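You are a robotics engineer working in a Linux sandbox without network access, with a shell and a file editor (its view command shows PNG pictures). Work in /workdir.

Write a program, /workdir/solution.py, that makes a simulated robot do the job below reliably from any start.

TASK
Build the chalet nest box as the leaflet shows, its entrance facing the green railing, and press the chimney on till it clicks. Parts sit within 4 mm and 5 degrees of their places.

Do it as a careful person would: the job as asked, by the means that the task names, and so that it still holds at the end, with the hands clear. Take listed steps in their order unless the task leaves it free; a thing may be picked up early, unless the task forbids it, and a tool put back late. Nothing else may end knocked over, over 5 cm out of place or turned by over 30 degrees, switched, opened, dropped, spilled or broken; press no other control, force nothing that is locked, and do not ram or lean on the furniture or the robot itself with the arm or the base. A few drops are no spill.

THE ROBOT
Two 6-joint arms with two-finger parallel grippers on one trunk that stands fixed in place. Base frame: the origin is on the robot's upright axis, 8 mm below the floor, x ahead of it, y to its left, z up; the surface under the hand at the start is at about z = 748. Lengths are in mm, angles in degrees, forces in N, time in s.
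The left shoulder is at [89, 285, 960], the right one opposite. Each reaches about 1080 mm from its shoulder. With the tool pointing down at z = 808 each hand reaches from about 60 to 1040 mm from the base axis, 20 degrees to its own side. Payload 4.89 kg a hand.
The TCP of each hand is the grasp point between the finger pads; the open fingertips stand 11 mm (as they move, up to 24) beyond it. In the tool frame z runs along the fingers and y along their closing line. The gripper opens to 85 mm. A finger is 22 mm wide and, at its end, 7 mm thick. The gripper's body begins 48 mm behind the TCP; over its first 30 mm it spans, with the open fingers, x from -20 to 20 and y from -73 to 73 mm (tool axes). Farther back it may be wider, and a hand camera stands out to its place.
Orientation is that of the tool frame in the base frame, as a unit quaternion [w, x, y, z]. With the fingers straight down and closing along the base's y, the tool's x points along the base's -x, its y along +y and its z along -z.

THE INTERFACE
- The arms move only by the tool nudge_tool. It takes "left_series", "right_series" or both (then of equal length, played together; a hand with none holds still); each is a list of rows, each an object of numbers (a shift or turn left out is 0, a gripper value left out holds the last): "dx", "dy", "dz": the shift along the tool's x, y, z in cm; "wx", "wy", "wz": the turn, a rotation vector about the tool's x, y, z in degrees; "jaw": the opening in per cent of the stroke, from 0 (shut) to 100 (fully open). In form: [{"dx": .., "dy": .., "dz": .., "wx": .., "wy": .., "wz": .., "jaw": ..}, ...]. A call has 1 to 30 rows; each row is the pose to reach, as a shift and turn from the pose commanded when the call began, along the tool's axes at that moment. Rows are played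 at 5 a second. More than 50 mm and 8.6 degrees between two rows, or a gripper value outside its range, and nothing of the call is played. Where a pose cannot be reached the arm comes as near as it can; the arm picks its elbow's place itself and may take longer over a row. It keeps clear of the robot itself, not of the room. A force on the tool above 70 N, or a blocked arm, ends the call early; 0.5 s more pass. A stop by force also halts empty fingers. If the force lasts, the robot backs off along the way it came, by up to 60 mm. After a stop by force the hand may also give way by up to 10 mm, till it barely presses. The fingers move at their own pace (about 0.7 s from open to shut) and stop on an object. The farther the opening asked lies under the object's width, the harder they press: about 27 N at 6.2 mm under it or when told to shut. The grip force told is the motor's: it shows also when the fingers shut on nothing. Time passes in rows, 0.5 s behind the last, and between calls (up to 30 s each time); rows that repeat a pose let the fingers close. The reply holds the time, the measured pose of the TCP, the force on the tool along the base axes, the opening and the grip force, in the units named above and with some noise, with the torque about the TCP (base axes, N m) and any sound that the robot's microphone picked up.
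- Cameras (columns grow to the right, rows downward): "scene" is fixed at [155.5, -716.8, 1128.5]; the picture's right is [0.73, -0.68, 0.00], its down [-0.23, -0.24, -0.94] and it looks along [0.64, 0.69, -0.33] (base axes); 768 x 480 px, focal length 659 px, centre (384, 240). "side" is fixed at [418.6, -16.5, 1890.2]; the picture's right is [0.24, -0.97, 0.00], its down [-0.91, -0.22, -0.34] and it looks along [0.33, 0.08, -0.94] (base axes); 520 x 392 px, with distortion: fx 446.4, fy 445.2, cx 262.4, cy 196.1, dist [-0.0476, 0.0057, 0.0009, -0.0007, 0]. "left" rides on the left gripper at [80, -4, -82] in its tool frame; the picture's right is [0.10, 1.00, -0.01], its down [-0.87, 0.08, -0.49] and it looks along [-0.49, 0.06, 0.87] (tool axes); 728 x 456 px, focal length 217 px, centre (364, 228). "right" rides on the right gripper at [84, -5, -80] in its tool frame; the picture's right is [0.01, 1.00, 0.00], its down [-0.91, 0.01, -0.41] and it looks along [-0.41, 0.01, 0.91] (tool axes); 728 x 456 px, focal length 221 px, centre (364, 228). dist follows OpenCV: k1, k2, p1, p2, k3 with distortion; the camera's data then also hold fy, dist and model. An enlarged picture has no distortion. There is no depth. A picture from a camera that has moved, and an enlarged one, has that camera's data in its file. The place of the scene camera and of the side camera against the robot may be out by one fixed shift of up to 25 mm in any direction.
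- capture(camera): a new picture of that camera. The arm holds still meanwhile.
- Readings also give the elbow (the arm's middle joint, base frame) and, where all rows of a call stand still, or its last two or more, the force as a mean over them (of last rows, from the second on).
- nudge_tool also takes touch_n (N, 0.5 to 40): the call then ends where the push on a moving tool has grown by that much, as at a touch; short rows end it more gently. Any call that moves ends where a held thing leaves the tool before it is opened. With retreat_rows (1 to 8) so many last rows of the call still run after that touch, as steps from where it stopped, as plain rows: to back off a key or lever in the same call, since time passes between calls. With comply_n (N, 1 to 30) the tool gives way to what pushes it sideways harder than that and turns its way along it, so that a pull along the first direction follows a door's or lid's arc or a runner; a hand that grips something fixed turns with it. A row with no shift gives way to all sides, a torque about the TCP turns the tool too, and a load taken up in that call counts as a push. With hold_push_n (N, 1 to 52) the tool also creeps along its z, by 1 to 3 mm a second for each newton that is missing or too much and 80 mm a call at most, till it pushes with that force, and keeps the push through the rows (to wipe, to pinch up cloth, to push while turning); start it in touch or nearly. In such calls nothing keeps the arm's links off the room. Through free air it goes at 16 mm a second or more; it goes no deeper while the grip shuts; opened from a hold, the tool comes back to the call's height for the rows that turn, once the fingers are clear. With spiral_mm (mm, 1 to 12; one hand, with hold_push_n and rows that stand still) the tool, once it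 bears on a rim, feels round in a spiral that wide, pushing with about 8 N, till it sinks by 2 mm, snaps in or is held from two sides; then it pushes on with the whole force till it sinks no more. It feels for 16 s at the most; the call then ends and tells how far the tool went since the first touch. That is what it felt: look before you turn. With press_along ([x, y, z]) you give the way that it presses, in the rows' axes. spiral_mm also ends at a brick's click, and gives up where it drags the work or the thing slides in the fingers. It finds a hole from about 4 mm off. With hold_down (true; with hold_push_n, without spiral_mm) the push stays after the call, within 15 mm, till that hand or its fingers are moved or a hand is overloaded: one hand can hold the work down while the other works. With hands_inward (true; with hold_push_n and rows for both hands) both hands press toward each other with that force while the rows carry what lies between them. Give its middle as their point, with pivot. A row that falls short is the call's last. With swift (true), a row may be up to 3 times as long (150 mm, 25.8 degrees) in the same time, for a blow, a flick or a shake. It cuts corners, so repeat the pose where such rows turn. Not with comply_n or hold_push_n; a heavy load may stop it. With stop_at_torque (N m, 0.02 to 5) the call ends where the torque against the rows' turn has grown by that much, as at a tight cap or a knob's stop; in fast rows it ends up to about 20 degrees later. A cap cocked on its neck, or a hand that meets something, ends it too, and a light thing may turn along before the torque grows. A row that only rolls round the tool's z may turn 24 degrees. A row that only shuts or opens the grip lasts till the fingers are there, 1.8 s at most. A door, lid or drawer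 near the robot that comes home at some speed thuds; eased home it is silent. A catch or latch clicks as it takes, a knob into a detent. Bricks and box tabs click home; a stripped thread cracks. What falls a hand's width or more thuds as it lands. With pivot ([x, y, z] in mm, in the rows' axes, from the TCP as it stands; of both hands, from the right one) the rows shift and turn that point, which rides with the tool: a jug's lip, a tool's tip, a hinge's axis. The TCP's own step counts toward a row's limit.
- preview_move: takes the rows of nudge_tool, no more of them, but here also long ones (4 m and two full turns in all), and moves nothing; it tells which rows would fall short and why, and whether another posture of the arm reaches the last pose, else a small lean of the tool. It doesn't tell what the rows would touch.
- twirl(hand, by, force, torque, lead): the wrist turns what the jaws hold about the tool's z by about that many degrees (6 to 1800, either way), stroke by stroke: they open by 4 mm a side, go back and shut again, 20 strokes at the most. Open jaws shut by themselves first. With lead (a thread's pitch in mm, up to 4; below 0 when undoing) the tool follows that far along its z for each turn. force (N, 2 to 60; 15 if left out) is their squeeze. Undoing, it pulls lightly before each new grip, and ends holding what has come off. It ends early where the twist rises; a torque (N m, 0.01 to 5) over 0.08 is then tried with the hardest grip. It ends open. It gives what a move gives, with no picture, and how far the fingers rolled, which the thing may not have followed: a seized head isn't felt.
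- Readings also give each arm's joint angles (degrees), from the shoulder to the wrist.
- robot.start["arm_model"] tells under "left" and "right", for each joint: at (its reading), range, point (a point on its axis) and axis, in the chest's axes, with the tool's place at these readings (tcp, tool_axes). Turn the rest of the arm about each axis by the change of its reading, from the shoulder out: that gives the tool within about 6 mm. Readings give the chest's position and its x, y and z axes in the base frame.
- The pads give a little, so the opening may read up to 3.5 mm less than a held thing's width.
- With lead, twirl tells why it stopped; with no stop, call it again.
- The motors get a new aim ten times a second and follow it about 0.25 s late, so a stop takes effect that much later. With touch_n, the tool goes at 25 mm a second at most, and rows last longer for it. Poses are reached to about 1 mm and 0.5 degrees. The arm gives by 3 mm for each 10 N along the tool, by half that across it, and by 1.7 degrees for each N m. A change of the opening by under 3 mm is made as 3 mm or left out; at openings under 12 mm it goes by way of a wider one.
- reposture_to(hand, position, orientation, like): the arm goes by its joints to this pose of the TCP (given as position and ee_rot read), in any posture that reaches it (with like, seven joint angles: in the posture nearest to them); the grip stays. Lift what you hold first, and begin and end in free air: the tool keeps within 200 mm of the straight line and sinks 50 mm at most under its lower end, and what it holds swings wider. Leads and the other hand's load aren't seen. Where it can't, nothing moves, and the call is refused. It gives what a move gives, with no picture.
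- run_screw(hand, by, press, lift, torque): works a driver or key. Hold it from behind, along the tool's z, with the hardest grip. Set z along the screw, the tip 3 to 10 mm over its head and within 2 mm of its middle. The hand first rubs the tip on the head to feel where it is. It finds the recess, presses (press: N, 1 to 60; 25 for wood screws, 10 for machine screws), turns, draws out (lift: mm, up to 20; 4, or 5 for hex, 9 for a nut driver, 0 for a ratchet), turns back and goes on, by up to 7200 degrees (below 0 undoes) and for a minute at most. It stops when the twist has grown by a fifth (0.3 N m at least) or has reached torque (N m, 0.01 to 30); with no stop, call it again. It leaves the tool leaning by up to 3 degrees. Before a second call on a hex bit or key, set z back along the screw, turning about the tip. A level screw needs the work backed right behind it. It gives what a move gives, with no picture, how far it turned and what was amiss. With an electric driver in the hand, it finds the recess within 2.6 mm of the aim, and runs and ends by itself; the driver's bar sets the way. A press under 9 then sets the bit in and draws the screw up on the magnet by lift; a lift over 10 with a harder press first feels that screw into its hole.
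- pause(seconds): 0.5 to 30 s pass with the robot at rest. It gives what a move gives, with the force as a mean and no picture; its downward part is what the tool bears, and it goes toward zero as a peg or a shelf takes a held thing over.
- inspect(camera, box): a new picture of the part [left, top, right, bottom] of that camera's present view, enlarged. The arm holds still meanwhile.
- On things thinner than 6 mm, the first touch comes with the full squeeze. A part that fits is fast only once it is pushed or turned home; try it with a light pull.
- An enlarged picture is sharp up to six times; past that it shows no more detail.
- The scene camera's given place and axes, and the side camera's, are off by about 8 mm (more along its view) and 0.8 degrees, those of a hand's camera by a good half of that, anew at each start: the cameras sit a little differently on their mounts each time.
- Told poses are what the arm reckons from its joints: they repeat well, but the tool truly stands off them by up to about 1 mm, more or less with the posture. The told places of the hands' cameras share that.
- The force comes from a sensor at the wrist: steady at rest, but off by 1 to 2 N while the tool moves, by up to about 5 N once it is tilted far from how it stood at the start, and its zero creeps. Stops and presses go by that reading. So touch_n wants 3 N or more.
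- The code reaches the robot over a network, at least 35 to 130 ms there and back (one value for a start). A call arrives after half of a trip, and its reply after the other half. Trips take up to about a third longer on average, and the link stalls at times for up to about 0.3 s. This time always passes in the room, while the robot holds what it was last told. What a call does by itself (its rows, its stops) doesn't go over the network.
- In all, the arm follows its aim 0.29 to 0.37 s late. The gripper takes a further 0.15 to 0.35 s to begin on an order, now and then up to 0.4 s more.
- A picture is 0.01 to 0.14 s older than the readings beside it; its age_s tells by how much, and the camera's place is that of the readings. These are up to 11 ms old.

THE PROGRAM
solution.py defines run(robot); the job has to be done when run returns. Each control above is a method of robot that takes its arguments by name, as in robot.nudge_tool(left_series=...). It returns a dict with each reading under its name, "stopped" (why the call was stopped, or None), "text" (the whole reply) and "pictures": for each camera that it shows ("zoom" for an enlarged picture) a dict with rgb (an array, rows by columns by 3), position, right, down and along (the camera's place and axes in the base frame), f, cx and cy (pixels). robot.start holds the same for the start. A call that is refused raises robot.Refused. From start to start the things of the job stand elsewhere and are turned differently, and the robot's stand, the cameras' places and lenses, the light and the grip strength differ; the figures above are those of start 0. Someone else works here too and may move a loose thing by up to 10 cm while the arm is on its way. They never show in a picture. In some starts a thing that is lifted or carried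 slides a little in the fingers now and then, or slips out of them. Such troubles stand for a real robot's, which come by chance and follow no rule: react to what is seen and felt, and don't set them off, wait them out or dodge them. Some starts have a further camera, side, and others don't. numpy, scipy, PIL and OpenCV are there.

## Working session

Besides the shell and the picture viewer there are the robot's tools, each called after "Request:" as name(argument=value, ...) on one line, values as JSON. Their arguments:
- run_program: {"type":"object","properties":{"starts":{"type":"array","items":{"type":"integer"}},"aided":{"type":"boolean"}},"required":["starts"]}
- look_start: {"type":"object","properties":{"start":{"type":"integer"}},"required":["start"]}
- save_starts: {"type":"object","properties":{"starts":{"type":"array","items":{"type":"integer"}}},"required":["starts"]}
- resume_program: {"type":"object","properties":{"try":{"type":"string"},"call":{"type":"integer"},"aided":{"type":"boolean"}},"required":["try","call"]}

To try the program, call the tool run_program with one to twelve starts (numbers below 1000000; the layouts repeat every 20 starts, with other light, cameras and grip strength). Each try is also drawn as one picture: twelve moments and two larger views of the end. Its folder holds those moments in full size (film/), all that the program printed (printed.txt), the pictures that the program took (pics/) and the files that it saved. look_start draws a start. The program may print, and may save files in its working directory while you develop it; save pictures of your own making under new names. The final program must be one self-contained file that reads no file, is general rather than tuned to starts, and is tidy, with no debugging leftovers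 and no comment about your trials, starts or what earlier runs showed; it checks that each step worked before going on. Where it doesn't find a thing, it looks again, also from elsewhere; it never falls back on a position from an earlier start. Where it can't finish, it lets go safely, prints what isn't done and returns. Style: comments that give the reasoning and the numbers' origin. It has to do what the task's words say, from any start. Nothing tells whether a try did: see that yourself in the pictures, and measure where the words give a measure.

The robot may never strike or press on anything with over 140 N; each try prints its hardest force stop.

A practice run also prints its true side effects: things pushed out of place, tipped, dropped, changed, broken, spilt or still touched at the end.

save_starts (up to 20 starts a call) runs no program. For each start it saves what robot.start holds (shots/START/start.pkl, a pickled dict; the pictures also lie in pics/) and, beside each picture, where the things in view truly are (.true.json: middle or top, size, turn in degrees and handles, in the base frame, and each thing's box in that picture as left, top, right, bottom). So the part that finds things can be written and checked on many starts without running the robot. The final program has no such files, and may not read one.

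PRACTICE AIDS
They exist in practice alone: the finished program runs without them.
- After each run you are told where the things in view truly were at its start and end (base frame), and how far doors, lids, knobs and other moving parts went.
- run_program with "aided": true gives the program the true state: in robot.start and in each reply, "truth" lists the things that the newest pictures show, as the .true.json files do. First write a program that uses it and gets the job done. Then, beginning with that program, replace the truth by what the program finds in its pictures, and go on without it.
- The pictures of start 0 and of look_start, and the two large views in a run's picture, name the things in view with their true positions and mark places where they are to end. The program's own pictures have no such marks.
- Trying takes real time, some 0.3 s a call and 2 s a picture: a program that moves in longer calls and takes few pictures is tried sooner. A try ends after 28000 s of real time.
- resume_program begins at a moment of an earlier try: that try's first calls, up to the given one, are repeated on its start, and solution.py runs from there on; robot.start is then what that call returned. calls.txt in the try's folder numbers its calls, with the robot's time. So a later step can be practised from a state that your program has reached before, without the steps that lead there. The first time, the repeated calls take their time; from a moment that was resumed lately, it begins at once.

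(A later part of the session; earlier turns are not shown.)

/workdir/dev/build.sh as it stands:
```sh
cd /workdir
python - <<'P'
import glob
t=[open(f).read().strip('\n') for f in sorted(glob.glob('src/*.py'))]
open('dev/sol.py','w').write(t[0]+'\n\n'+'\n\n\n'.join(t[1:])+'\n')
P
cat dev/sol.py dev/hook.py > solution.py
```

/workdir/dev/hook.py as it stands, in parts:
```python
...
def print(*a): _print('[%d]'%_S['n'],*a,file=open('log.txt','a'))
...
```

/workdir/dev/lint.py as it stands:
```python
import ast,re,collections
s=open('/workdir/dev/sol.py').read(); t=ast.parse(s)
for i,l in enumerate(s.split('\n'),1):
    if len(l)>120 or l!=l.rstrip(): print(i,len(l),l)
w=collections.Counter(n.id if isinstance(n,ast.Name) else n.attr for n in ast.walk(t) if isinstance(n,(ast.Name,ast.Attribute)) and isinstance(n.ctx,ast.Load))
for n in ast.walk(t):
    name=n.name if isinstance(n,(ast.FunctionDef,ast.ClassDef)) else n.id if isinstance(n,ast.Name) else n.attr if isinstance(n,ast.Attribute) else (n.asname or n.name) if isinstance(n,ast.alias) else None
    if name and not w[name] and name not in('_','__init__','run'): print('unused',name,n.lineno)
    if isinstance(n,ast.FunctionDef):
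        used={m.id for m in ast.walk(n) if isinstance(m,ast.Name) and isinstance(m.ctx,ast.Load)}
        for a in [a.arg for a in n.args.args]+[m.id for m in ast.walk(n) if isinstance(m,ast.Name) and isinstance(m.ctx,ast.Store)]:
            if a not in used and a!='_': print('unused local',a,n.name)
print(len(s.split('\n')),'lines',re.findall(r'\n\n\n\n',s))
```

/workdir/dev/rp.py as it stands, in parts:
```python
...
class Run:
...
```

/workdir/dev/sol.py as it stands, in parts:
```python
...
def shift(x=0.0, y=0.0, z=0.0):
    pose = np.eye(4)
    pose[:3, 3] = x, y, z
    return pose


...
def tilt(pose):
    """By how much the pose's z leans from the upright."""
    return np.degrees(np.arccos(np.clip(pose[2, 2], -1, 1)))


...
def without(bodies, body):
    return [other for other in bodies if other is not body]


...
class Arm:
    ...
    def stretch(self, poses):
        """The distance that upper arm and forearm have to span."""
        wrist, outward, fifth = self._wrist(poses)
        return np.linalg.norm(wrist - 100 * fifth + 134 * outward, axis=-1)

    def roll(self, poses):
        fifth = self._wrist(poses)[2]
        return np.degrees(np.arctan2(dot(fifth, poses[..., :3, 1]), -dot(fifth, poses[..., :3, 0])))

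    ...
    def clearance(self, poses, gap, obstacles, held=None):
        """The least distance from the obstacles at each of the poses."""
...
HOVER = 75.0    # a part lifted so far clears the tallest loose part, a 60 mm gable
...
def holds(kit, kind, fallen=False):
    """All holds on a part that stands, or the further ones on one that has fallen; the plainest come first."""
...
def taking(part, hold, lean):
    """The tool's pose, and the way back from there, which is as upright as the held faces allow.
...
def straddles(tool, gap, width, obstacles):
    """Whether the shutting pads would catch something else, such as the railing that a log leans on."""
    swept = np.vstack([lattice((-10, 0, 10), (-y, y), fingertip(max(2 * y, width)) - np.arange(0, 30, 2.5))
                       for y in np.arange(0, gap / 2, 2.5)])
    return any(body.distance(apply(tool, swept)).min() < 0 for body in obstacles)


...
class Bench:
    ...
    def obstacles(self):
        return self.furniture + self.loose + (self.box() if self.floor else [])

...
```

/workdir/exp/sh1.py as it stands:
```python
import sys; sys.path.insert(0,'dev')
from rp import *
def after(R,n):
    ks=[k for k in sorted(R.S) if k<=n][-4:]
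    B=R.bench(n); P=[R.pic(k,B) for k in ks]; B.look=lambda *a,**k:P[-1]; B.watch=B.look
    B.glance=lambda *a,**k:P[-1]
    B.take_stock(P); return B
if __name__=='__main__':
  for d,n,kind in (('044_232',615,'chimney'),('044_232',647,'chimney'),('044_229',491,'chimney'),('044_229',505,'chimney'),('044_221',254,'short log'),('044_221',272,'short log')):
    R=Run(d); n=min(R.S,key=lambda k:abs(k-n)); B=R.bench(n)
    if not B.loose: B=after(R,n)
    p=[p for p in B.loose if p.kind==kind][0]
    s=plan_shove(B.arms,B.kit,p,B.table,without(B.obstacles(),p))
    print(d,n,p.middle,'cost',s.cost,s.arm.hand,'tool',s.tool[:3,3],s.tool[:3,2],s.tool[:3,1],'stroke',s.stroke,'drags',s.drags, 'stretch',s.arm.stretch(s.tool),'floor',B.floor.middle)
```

```bash
cd /workdir && cat > exp/sh3.py <<'E'
import sys; sys.path.insert(0,'dev'); sys.path.insert(0,'exp')
from sh1 import *
R=Run('045_232')
for n in (721,674,625):
  B=after(R,n); p=B.loose[0]; arm=B.arms[1]; obs=without(B.obstacles(),p); print(n,p.middle,len(holds(B.kit,'chimney',True)))
  for h in holds(B.kit,'chimney',True):
   for lean in ((0,) if n==721 else (32,-32) if n==674 else (0,24,-24)):
    tool,way=taking(p,h,lean)
    if tilt(tool)>112 and arm.stretch(tool)<850:
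        poses=np.array([shift(*HOVER*way*s)@tool for s in (0,.15,.35,.65,1)]); gap=h.width+12+.4*abs(lean)
        print(lean,tool[:3,2].round(2),tool[:3,1].round(2),'str',arm.stretch(poses).max().round(),'roll',arm.roll(tool).round(),'clr',[(o.kind,arm.clearance(poses,gap,[o]).min().round(1)) for o in obs if arm.clearance(poses,gap,[o]).min()<10],straddles(tool,gap,h.width,obs))
E
python exp/sh3.py; sed -n 1,128p src/20_kit.py | grep -n -i -A8 "chimney"
```

```text
721 [1017.2 -175.9  748.3] 156
0 [ 0.3 -0.  -1. ] [0.2 1.  0. ] str 812.0 roll 17.0 clr [('leaflet', np.float64(-7.2))] False
0 [ 0.3 -0.  -1. ] [-0.2 -1.  -0. ] str 812.0 roll -163.0 clr [('leaflet', np.float64(-7.2))] False
0 [ 0.5 -0.1 -0.9] [0.2 1.  0. ] str 775.0 roll 17.0 clr [('leaflet', np.float64(-5.9))] False
0 [ 0.5 -0.1 -0.9] [-0.2 -1.  -0. ] str 775.0 roll -163.0 clr [('leaflet', np.float64(-5.9))] False
0 [ 0.6 -0.1 -0.8] [0.2 1.  0. ] str 750.0 roll 16.0 clr [('leaflet', np.float64(-0.6))] False
0 [ 0.6 -0.1 -0.8] [-0.2 -1.  -0. ] str 750.0 roll -164.0 clr [('leaflet', np.float64(-0.6))] False
0 [ 0.8 -0.1 -0.5] [0.2 1.  0. ] str 731.0 roll 12.0 clr [('leaflet', np.float64(-2.7)), ('table', np.float64(-36.6)), ('floor', np.float64(1.7)), ('short log', np.float64(8.9)), ('short log', np.float64(8.9)), ('entrance gable', np.float64(8.9)), ('roof board', np.float64(-21.1))] False
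0 [ 0.8 -0.1 -0.5] [-0.2 -1.  -0. ] str 731.0 roll -168.0 clr [('leaflet', np.float64(-2.7)), ('table', np.float64(-5.8)), ('floor', np.float64(1.7)), ('short log', np.float64(8.9)), ('short log', np.float64(8.9)), ('entrance gable', np.float64(8.9)), ('roof board', np.float64(-21.1))] False
0 [ 0.7 -0.1 -0.7] [0.2 1.  0. ] str 738.0 roll 14.0 clr [('leaflet', np.float64(2.3)), ('table', np.float64(1.8)), ('roof board', np.float64(-3.0))] False
0 [ 0.7 -0.1 -0.7] [-0.2 -1.  -0. ] str 738.0 roll -166.0 clr [('leaflet', np.float64(2.3)), ('roof board', np.float64(-3.0))] False
0 [ 0.7 -0.1 -0.7] [0.2 1.  0. ] str 730.0 roll 14.0 clr [('leaflet', np.float64(-1.0)), ('table', np.float64(-11.9)), ('roof board', np.float64(-12.4))] True
0 [ 0.7 -0.1 -0.7] [-0.2 -1.  -0. ] str 730.0 roll -166.0 clr [('leaflet', np.float64(-1.0)), ('table', np.float64(-0.1)), ('roof board', np.float64(-12.4))] True
0 [ 0.8 -0.1 -0.5] [0.2 1.  0. ] str 738.0 roll 12.0 clr [('leaflet', np.float64(1.0)), ('table', np.float64(-23.0)), ('roof board', np.float64(-22.8))] False
0 [ 0.8 -0.1 -0.5] [-0.2 -1.  -0. ] str 738.0 roll -168.0 clr [('leaflet', np.float64(1.0)), ('table', np.float64(7.8)), ('roof board', np.float64(-22.8))] False
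0 [ 0.6 -0.1 -0.8] [0.2 1.  0. ] str 741.0 roll 16.0 clr [('leaflet', np.float64(1.2)), ('table', np.float64(0.2))] True
0 [ 0.6 -0.1 -0.8] [-0.2 -1.  -0. ] str 741.0 roll -164.0 clr [('leaflet', np.float64(1.2)), ('table', np.float64(0.2))] True
0 [ 0.9 -0.1 -0.4] [-0.2 -1.  -0. ] str 744.0 roll -170.0 clr [('leaflet', np.float64(-0.0)), ('table', np.float64(-26.3)), ('floor', np.float64(-12.2)), ('short log', np.float64(7.7)), ('short log', np.float64(7.7)), ('entrance gable', np.float64(7.7)), ('roof board', np.float64(-5.7))] False
0 [ 0.5 -0.1 -0.8] [0.2 1.  0. ] str 755.0 roll 17.0 clr [('leaflet', np.float64(-0.8)), ('table', np.float64(0.7))] False
0 [ 0.4 -0.1 -0.9] [0.2 1.  0. ] str 774.0 roll 17.0 clr [('leaflet', np.float64(-5.0)), ('table', np.float64(1.4))] False
674 [1024.  -170.8  748.6] 156
32 [ 0.3 -0.1 -1. ] [-0.2 -1.   0. ] str 824.0 roll -159.0 clr [('leaflet', np.float64(-16.5))] False
32 [ 0.3 -0.1 -1. ] [ 0.2  1.  -0. ] str 824.0 roll 21.0 clr [('leaflet', np.float64(-16.5))] False
32 [ 0.5 -0.1 -0.9] [-0.2 -1.   0. ] str 787.0 roll -160.0 clr [('leaflet', np.float64(-15.2))] False
32 [ 0.5 -0.1 -0.9] [ 0.2  1.  -0. ] str 787.0 roll 20.0 clr [('leaflet', np.float64(-15.2))] False
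32 [ 0.6 -0.1 -0.8] [-0.2 -1.   0. ] str 764.0 roll -161.0 clr [('leaflet', np.float64(-10.9))] False
32 [ 0.6 -0.1 -0.8] [ 0.2  1.  -0. ] str 764.0 roll 19.0 clr [('leaflet', np.float64(-10.9))] False
32 [ 0.8 -0.2 -0.5] [-0.2 -1.   0. ] str 746.0 roll -166.0 clr [('leaflet', np.float64(-13.7)), ('table', np.float64(-5.1)), ('floor', np.float64(-5.9)), ('long log', np.float64(7.2)), ('short log', np.float64(-5.7)), ('short log', np.float64(9.4)), ('long log', np.float64(7.2)), ('short log', np.float64(-5.7)), ('short log', np.float64(9.4)), ('long log', np.float64(7.2)), ('entrance gable', np.float64(-5.7)), ('plain gable', np.float64(8.5)), ('roof board', np.float64(-33.5))] False
32 [ 0.8 -0.2 -0.5] [ 0.2  1.  -0. ] str 746.0 roll 14.0 clr [('leaflet', np.float64(-13.7)), ('table', np.float64(-36.5)), ('floor', np.float64(-5.9)), ('long log', np.float64(7.2)), ('short log', np.float64(-5.7)), ('short log', np.float64(9.4)), ('long log', np.float64(7.2)), ('short log', np.float64(-5.7)), ('short log', np.float64(9.4)), ('long log', np.float64(7.2)), ('entrance gable', np.float64(-5.7)), ('plain gable', np.float64(8.5)), ('roof board', np.float64(-33.5))] False
32 [ 0.7 -0.2 -0.7] [-0.2 -1.   0. ] str 752.0 roll -164.0 clr [('leaflet', np.float64(-10.5)), ('roof board', np.float64(-8.7))] False
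32 [ 0.7 -0.2 -0.7] [ 0.2  1.  -0. ] str 752.0 roll 16.0 clr [('leaflet', np.float64(-10.5)), ('table', np.float64(1.9)), ('roof board', np.float64(-8.7))] False
32 [ 0.7 -0.2 -0.7] [-0.2 -1.   0. ] str 744.0 roll -163.0 clr [('leaflet', np.float64(-14.1)), ('table', np.float64(1.6)), ('roof board', np.float64(-18.7))] False
32 [ 0.7 -0.2 -0.7] [ 0.2  1.  -0. ] str 744.0 roll 17.0 clr [('leaflet', np.float64(-14.1)), ('table', np.float64(-11.8)), ('roof board', np.float64(-18.7))] False
32 [ 0.8 -0.2 -0.5] [-0.2 -1.   0. ] str 752.0 roll -167.0 clr [('leaflet', np.float64(-12.5)), ('table', np.float64(8.4)), ('floor', np.float64(2.1)), ('short log', np.float64(2.1)), ('short log', np.float64(2.1)), ('entrance gable', np.float64(2.1)), ('roof board', np.float64(-34.9))] False
32 [ 0.8 -0.2 -0.5] [ 0.2  1.  -0. ] str 752.0 roll 13.0 clr [('leaflet', np.float64(-12.5)), ('table', np.float64(-22.9)), ('floor', np.float64(2.1)), ('short log', np.float64(2.1)), ('short log', np.float64(2.1)), ('entrance gable', np.float64(2.1)), ('roof board', np.float64(-34.9))] False
32 [ 0.6 -0.1 -0.8] [-0.2 -1.   0. ] str 755.0 roll -161.0 clr [('leaflet', np.float64(-12.2)), ('table', np.float64(2.2))] False
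32 [ 0.6 -0.1 -0.8] [ 0.2  1.  -0. ] str 755.0 roll 19.0 clr [('leaflet', np.float64(-12.2)), ('table', np.float64(2.2))] False
32 [ 0.9 -0.2 -0.4] [-0.2 -1.   0. ] str 759.0 roll -169.0 clr [('leaflet', np.float64(-13.6)), ('table', np.float64(-25.9)), ('floor', np.float64(-21.3)), ('long log', np.float64(5.7)), ('short log', np.float64(-7.2)), ('short log', np.float64(8.5)), ('long log', np.float64(5.7)), ('short log', np.float64(-7.2)), ('short log', np.float64(5.4)), ('long log', np.float64(5.7)), ('entrance gable', np.float64(-7.2)), ('plain gable', np.float64(5.4)), ('roof board', np.float64(-18.1))] False
32 [ 0.5 -0.1 -0.8] [ 0.2  1.  -0. ] str 768.0 roll 20.0 clr [('leaflet', np.float64(-11.2)), ('table', np.float64(2.8))] False
32 [ 0.4 -0.1 -0.9] [ 0.2  1.  -0. ] str 786.0 roll 20.0 clr [('leaflet', np.float64(-15.4)), ('table', np.float64(3.6))] False
625 [1086.3 -177.4  752.2] 156
0 [ 0.4  0.8 -0.4] [-0.9  0.4 -0. ] str 845.0 roll -50.0 clr [('table', np.float64(-46.7))] False
-24 [ 0.7  0.6 -0.4] [-0.7  0.8 -0. ] str 803.0 roll -22.0 clr [('table', np.float64(-46.7))] False
0 [ 0.4  0.8 -0.4] [ 0.9 -0.4  0. ] str 845.0 roll 130.0 clr [('table', np.float64(-4.6))] False
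-24 [ 0.7  0.6 -0.4] [ 0.7 -0.8  0. ] str 803.0 roll 158.0 clr [('table', np.float64(-30.7))] False
0 [ 0.8 -0.4 -0.4] [-0.4 -0.9 -0. ] str 838.0 roll -161.0 clr [('leaflet', np.float64(-39.3)), ('table', np.float64(-32.4)), ('floor', np.float64(-28.3)), ('long log', np.float64(-3.6)), ('short log', np.float64(-16.5)), ('long log', np.float64(-3.6)), ('short log', np.float64(-16.5)), ('long log', np.float64(-3.6)), ('plain gable', np.float64(-8.5)), ('roof board', np.float64(-27.6))] False
24 [ 0.9 -0.  -0.4] [-0. -1. -0.] str 792.0 roll -175.0 clr [('leaflet', np.float64(-9.2)), ('table', np.float64(-36.7))] False
0 [ 0.8 -0.4 -0.4] [0.4 0.9 0. ] str 838.0 roll 19.0 clr [('leaflet', np.float64(-39.3)), ('table', np.float64(-47.0)), ('floor', np.float64(-28.3)), ('long log', np.float64(-3.6)), ('short log', np.float64(-16.5)), ('long log', np.float64(-3.6)), ('short log', np.float64(-16.5)), ('long log', np.float64(-3.6)), ('plain gable', np.float64(-8.5)), ('roof board', np.float64(-27.6))] False
24 [ 0.9 -0.  -0.4] [0. 1. 0.] str 792.0 roll 5.0 clr [('leaflet', np.float64(-9.2)), ('table', np.float64(-47.0))] False
24 [ 0.4  0.  -0.9] [0. 1. 0.] str 849.0 roll 8.0 clr [('leaflet', np.float64(-0.8))] False
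24 [ 0.4  0.  -0.9] [-0. -1. -0.] str 849.0 roll -172.0 clr [('leaflet', np.float64(-0.8))] False
0 [ 0.4  0.7 -0.6] [-0.9  0.4 -0. ] str 837.0 roll -58.0 clr [('table', np.float64(-20.0))] False
-24 [ 0.6  0.5 -0.6] [-0.7  0.8 -0. ] str 794.0 roll -28.0 clr [('table', np.float64(-20.0))] False
0 [ 0.4  0.7 -0.6] [ 0.9 -0.4  0. ] str 837.0 roll 122.0 clr [('table', np.float64(9.1))] False
-24 [ 0.6  0.5 -0.6] [ 0.7 -0.8  0. ] str 794.0 roll 152.0 clr [('table', np.float64(9.8))] False
0 [ 0.8 -0.3 -0.6] [-0.4 -0.9 -0. ] str 825.0 roll -155.0 clr [('leaflet', np.float64(-36.2)), ('table', np.float64(9.1)), ('short log', np.float64(3.0)), ('short log', np.float64(3.0)), ('plain gable', np.float64(3.0)), ('roof board', np.float64(-38.7))] False
24 [ 0.8 -0.  -0.6] [-0. -1. -0.] str 785.0 roll -174.0 clr [('leaflet', np.float64(-7.7)), ('table', np.float64(9.8))] False
0 [ 0.8 -0.3 -0.6] [0.4 0.9 0. ] str 825.0 roll 25.0 clr [('leaflet', np.float64(-36.2)), ('table', np.float64(-20.3)), ('short log', np.float64(3.0)), ('short log', np.float64(3.0)), ('plain gable', np.float64(3.0)), ('roof board', np.float64(-38.7))] False
24 [ 0.8 -0.  -0.6] [0. 1. 0.] str 785.0 roll 6.0 clr [('leaflet', np.float64(-7.7)), ('table', np.float64(-20.3))] False
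0 [ 0.5 -0.2 -0.8] [0.4 0.9 0. ] str 845.0 roll 31.0 clr [('leaflet', np.float64(-24.6))] False
24 [ 0.6 -0.  -0.8] [0. 1. 0.] str 819.0 roll 7.0 clr [('leaflet', np.float64(-2.7))] False
-24 [ 0.5  0.4 -0.8] [-0.7  0.8 -0. ] str 826.0 roll -34.0 clr [] False
0 [ 0.5 -0.2 -0.8] [-0.4 -0.9 -0. ] str 845.0 roll -149.0 clr [('leaflet', np.float64(-24.6))] False
24 [ 0.6 -0.  -0.8] [-0. -1. -0.] str 819.0 roll -173.0 clr [('leaflet', np.float64(-2.7))] False
-24 [ 0.5  0.4 -0.8] [ 0.7 -0.8  0. ] str 826.0 roll 146.0 clr [] False
0 [ 0.3  0.6 -0.7] [-0.9  0.4 -0. ] str 841.0 roll -61.0 clr [('table', np.float64(4.8))] False
-24 [ 0.6  0.5 -0.7] [-0.7  0.8 -0. ] str 799.0 roll -32.0 clr [('table', np.float64(4.8))] False
0 [ 0.3  0.6 -0.7] [ 0.9 -0.4  0. ] str 841.0 roll 119.0 clr [('table', np.float64(9.1))] False
-24 [ 0.6  0.5 -0.7] [ 0.7 -0.8  0. ] str 799.0 roll 148.0 clr [] False
0 [ 0.7 -0.3 -0.7] [-0.4 -0.9 -0. ] str 825.0 roll -151.0 clr [('leaflet', np.float64(-35.0)), ('table', np.float64(9.1)), ('roof board', np.float64(5.7))] False
24 [ 0.7 -0.  -0.7] [-0. -1. -0.] str 791.0 roll -173.0 clr [('leaflet', np.float64(-7.1))] False
0 [ 0.7 -0.3 -0.7] [0.4 0.9 0. ] str 825.0 roll 29.0 clr [('leaflet', np.float64(-35.0)), ('table', np.float64(4.5)), ('roof board', np.float64(5.7))] False
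24 [ 0.7 -0.  -0.7] [0. 1. 0.] str 791.0 roll 7.0 clr [('leaflet', np.float64(-7.1)), ('table', np.float64(4.5))] False
0 [ 0.7 -0.3 -0.7] [0.4 0.9 0. ] str 833.0 roll 28.0 clr [('leaflet', np.float64(-27.9))] False
24 [ 0.7 -0.  -0.7] [0. 1. 0.] str 801.0 roll 7.0 clr [('leaflet', np.float64(-5.2))] False
0 [ 0.3  0.6 -0.7] [-0.9  0.4 -0. ] str 847.0 roll -60.0 clr [] False
-24 [ 0.6  0.5 -0.7] [-0.7  0.8 -0. ] str 808.0 roll -32.0 clr [] False
0 [ 0.7 -0.3 -0.7] [-0.4 -0.9 -0. ] str 833.0 roll -152.0 clr [('leaflet', np.float64(-27.9))] False
24 [ 0.7 -0.  -0.7] [-0. -1. -0.] str 801.0 roll -173.0 clr [('leaflet', np.float64(-5.2))] False
0 [ 0.3  0.6 -0.7] [ 0.9 -0.4  0. ] str 847.0 roll 120.0 clr [] False
-24 [ 0.6  0.5 -0.7] [ 0.7 -0.8  0. ] str 808.0 roll 148.0 clr [] False
-24 [ 0.5  0.4 -0.8] [-0.7  0.8 -0. ] str 815.0 roll -35.0 clr [] False
-24 [ 0.5  0.4 -0.8] [ 0.7 -0.8  0. ] str 815.0 roll 145.0 clr [] False
0 [ 0.5 -0.2 -0.8] [-0.4 -0.9 -0. ] str 836.0 roll -149.0 clr [('leaflet', np.float64(-26.8)), ('table', np.float64(9.5))] False
24 [ 0.6 -0.  -0.8] [-0. -1. -0.] str 808.0 roll -173.0 clr [('leaflet', np.float64(-4.9))] False
0 [ 0.5 -0.2 -0.8] [0.4 0.9 0. ] str 836.0 roll 31.0 clr [('leaflet', np.float64(-26.8)), ('table', np.float64(9.5))] False
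24 [ 0.6 -0.  -0.8] [0. 1. 0.] str 808.0 roll 7.0 clr [('leaflet', np.float64(-4.9))] False
0 [ 0.8 -0.3 -0.6] [0.4 0.9 0. ] str 831.0 roll 25.0 clr [('leaflet', np.float64(-34.7)), ('table', np.float64(-7.3)), ('roof board', np.float64(-22.6))] False
24 [ 0.8 -0.  -0.6] [0. 1. 0.] str 794.0 roll 6.0 clr [('leaflet', np.float64(-7.4)), ('table', np.float64(-7.3))] False
0 [ 0.4  0.7 -0.6] [-0.9  0.4 -0. ] str 842.0 roll -57.0 clr [('table', np.float64(-7.0))] False
-24 [ 0.6  0.5 -0.6] [-0.7  0.8 -0. ] str 802.0 roll -28.0 clr [('table', np.float64(-7.0))] False
0 [ 0.8 -0.3 -0.6] [-0.4 -0.9 -0. ] str 831.0 roll -155.0 clr [('leaflet', np.float64(-34.7)), ('roof board', np.float64(-22.6))] False
24 [ 0.8 -0.  -0.6] [-0. -1. -0.] str 794.0 roll -174.0 clr [('leaflet', np.float64(-7.4))] False
0 [ 0.4  0.7 -0.6] [ 0.9 -0.4  0. ] str 842.0 roll 123.0 clr [] False
-24 [ 0.6  0.5 -0.6] [ 0.7 -0.8  0. ] str 802.0 roll 152.0 clr [] False
-24 [ 0.4  0.3 -0.9] [-0.7  0.8 -0. ] str 833.0 roll -36.0 clr [] False
0 [ 0.4 -0.2 -0.9] [0.4 0.9 0. ] str 849.0 roll 32.0 clr [('leaflet', np.float64(-26.1))] False
24 [ 0.5  0.  -0.9] [0. 1. 0.] str 825.0 roll 8.0 clr [('leaflet', np.float64(-2.9))] False
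0 [ 0.8 -0.4 -0.5] [-0.4 -0.9 -0. ] str 837.0 roll -159.0 clr [('leaflet', np.float64(-38.5)), ('table', np.float64(0.2)), ('floor', np.float64(-2.2)), ('short log', np.float64(-0.9)), ('short log', np.float64(-0.9)), ('plain gable', np.float64(-0.9)), ('roof board', np.float64(-30.4))] False
24 [ 0.9 -0.  -0.5] [-0. -1. -0.] str 796.0 roll -175.0 clr [('leaflet', np.float64(-8.6)), ('table', np.float64(-4.9))] False
0 [ 0.4  0.8 -0.5] [ 0.9 -0.4  0. ] str 845.0 roll 127.0 clr [] False
-24 [ 0.7  0.6 -0.5] [ 0.7 -0.8  0. ] str 805.0 roll 156.0 clr [('table', np.float64(2.1))] False
24 [ 0.4  0.  -0.9] [0. 1. 0.] str 847.0 roll 8.0 clr [('leaflet', np.float64(-1.8))] False
35:                       "chimney": self._chimney()}
36-        self.steps = [(kind, self.scaled(place)) for kind, place in self._leaflet()]
37-
38-    def scaled(self, pose):
39-        return shift(*pose[:3, 3] * (self.scale - 1)) @ pose
40-
41-    def body(self, kind, pose):
42-        return Body(kind, self.shapes[kind], pose)
43-
--
59:        yield "chimney", ridge @ shift(z=RIDGE_HEIGHT)
60-
61-    def _bar(self, xs, ys, zs, colour, rounding=0.0, pose=np.eye(4)):
62-        return block(*np.array([xs, ys, zs]) * self.scale, colour, rounding, self.scaled(pose))
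63-
64-    def _beside_notches(self, half, notch, *looks):
65-        spans = [(-half, -notch - NOTCH_HALF), (NOTCH_HALF - notch, notch - NOTCH_HALF), (notch + NOTCH_HALF, half)]
66-        return [self._bar(span, THICK, *looks) for span in spans]
67-
--
107:    def _chimney(self):
108-        return Shape([self._bar((-14, 14), (-14, 14), (0, 33), "white", 0.8),
109-                      self._bar((-16, 16), (-16, 16), (33, 37), "red", 0.8)])
110-
111-
112-def fingertip(gap):
113-    """How far the fingertips stand beyond the TCP: they swing on 57 mm links, 11 to 24 mm."""
114-    return np.sqrt(57.0 ** 2 - (gap / 2 - 6.0) ** 2) - 33.0
115-
```

```bash
cd /workdir && sh dev/build.sh && python dev/lint.py; grep -c DROP solution.py
```

```text
2376 lines []
0
```

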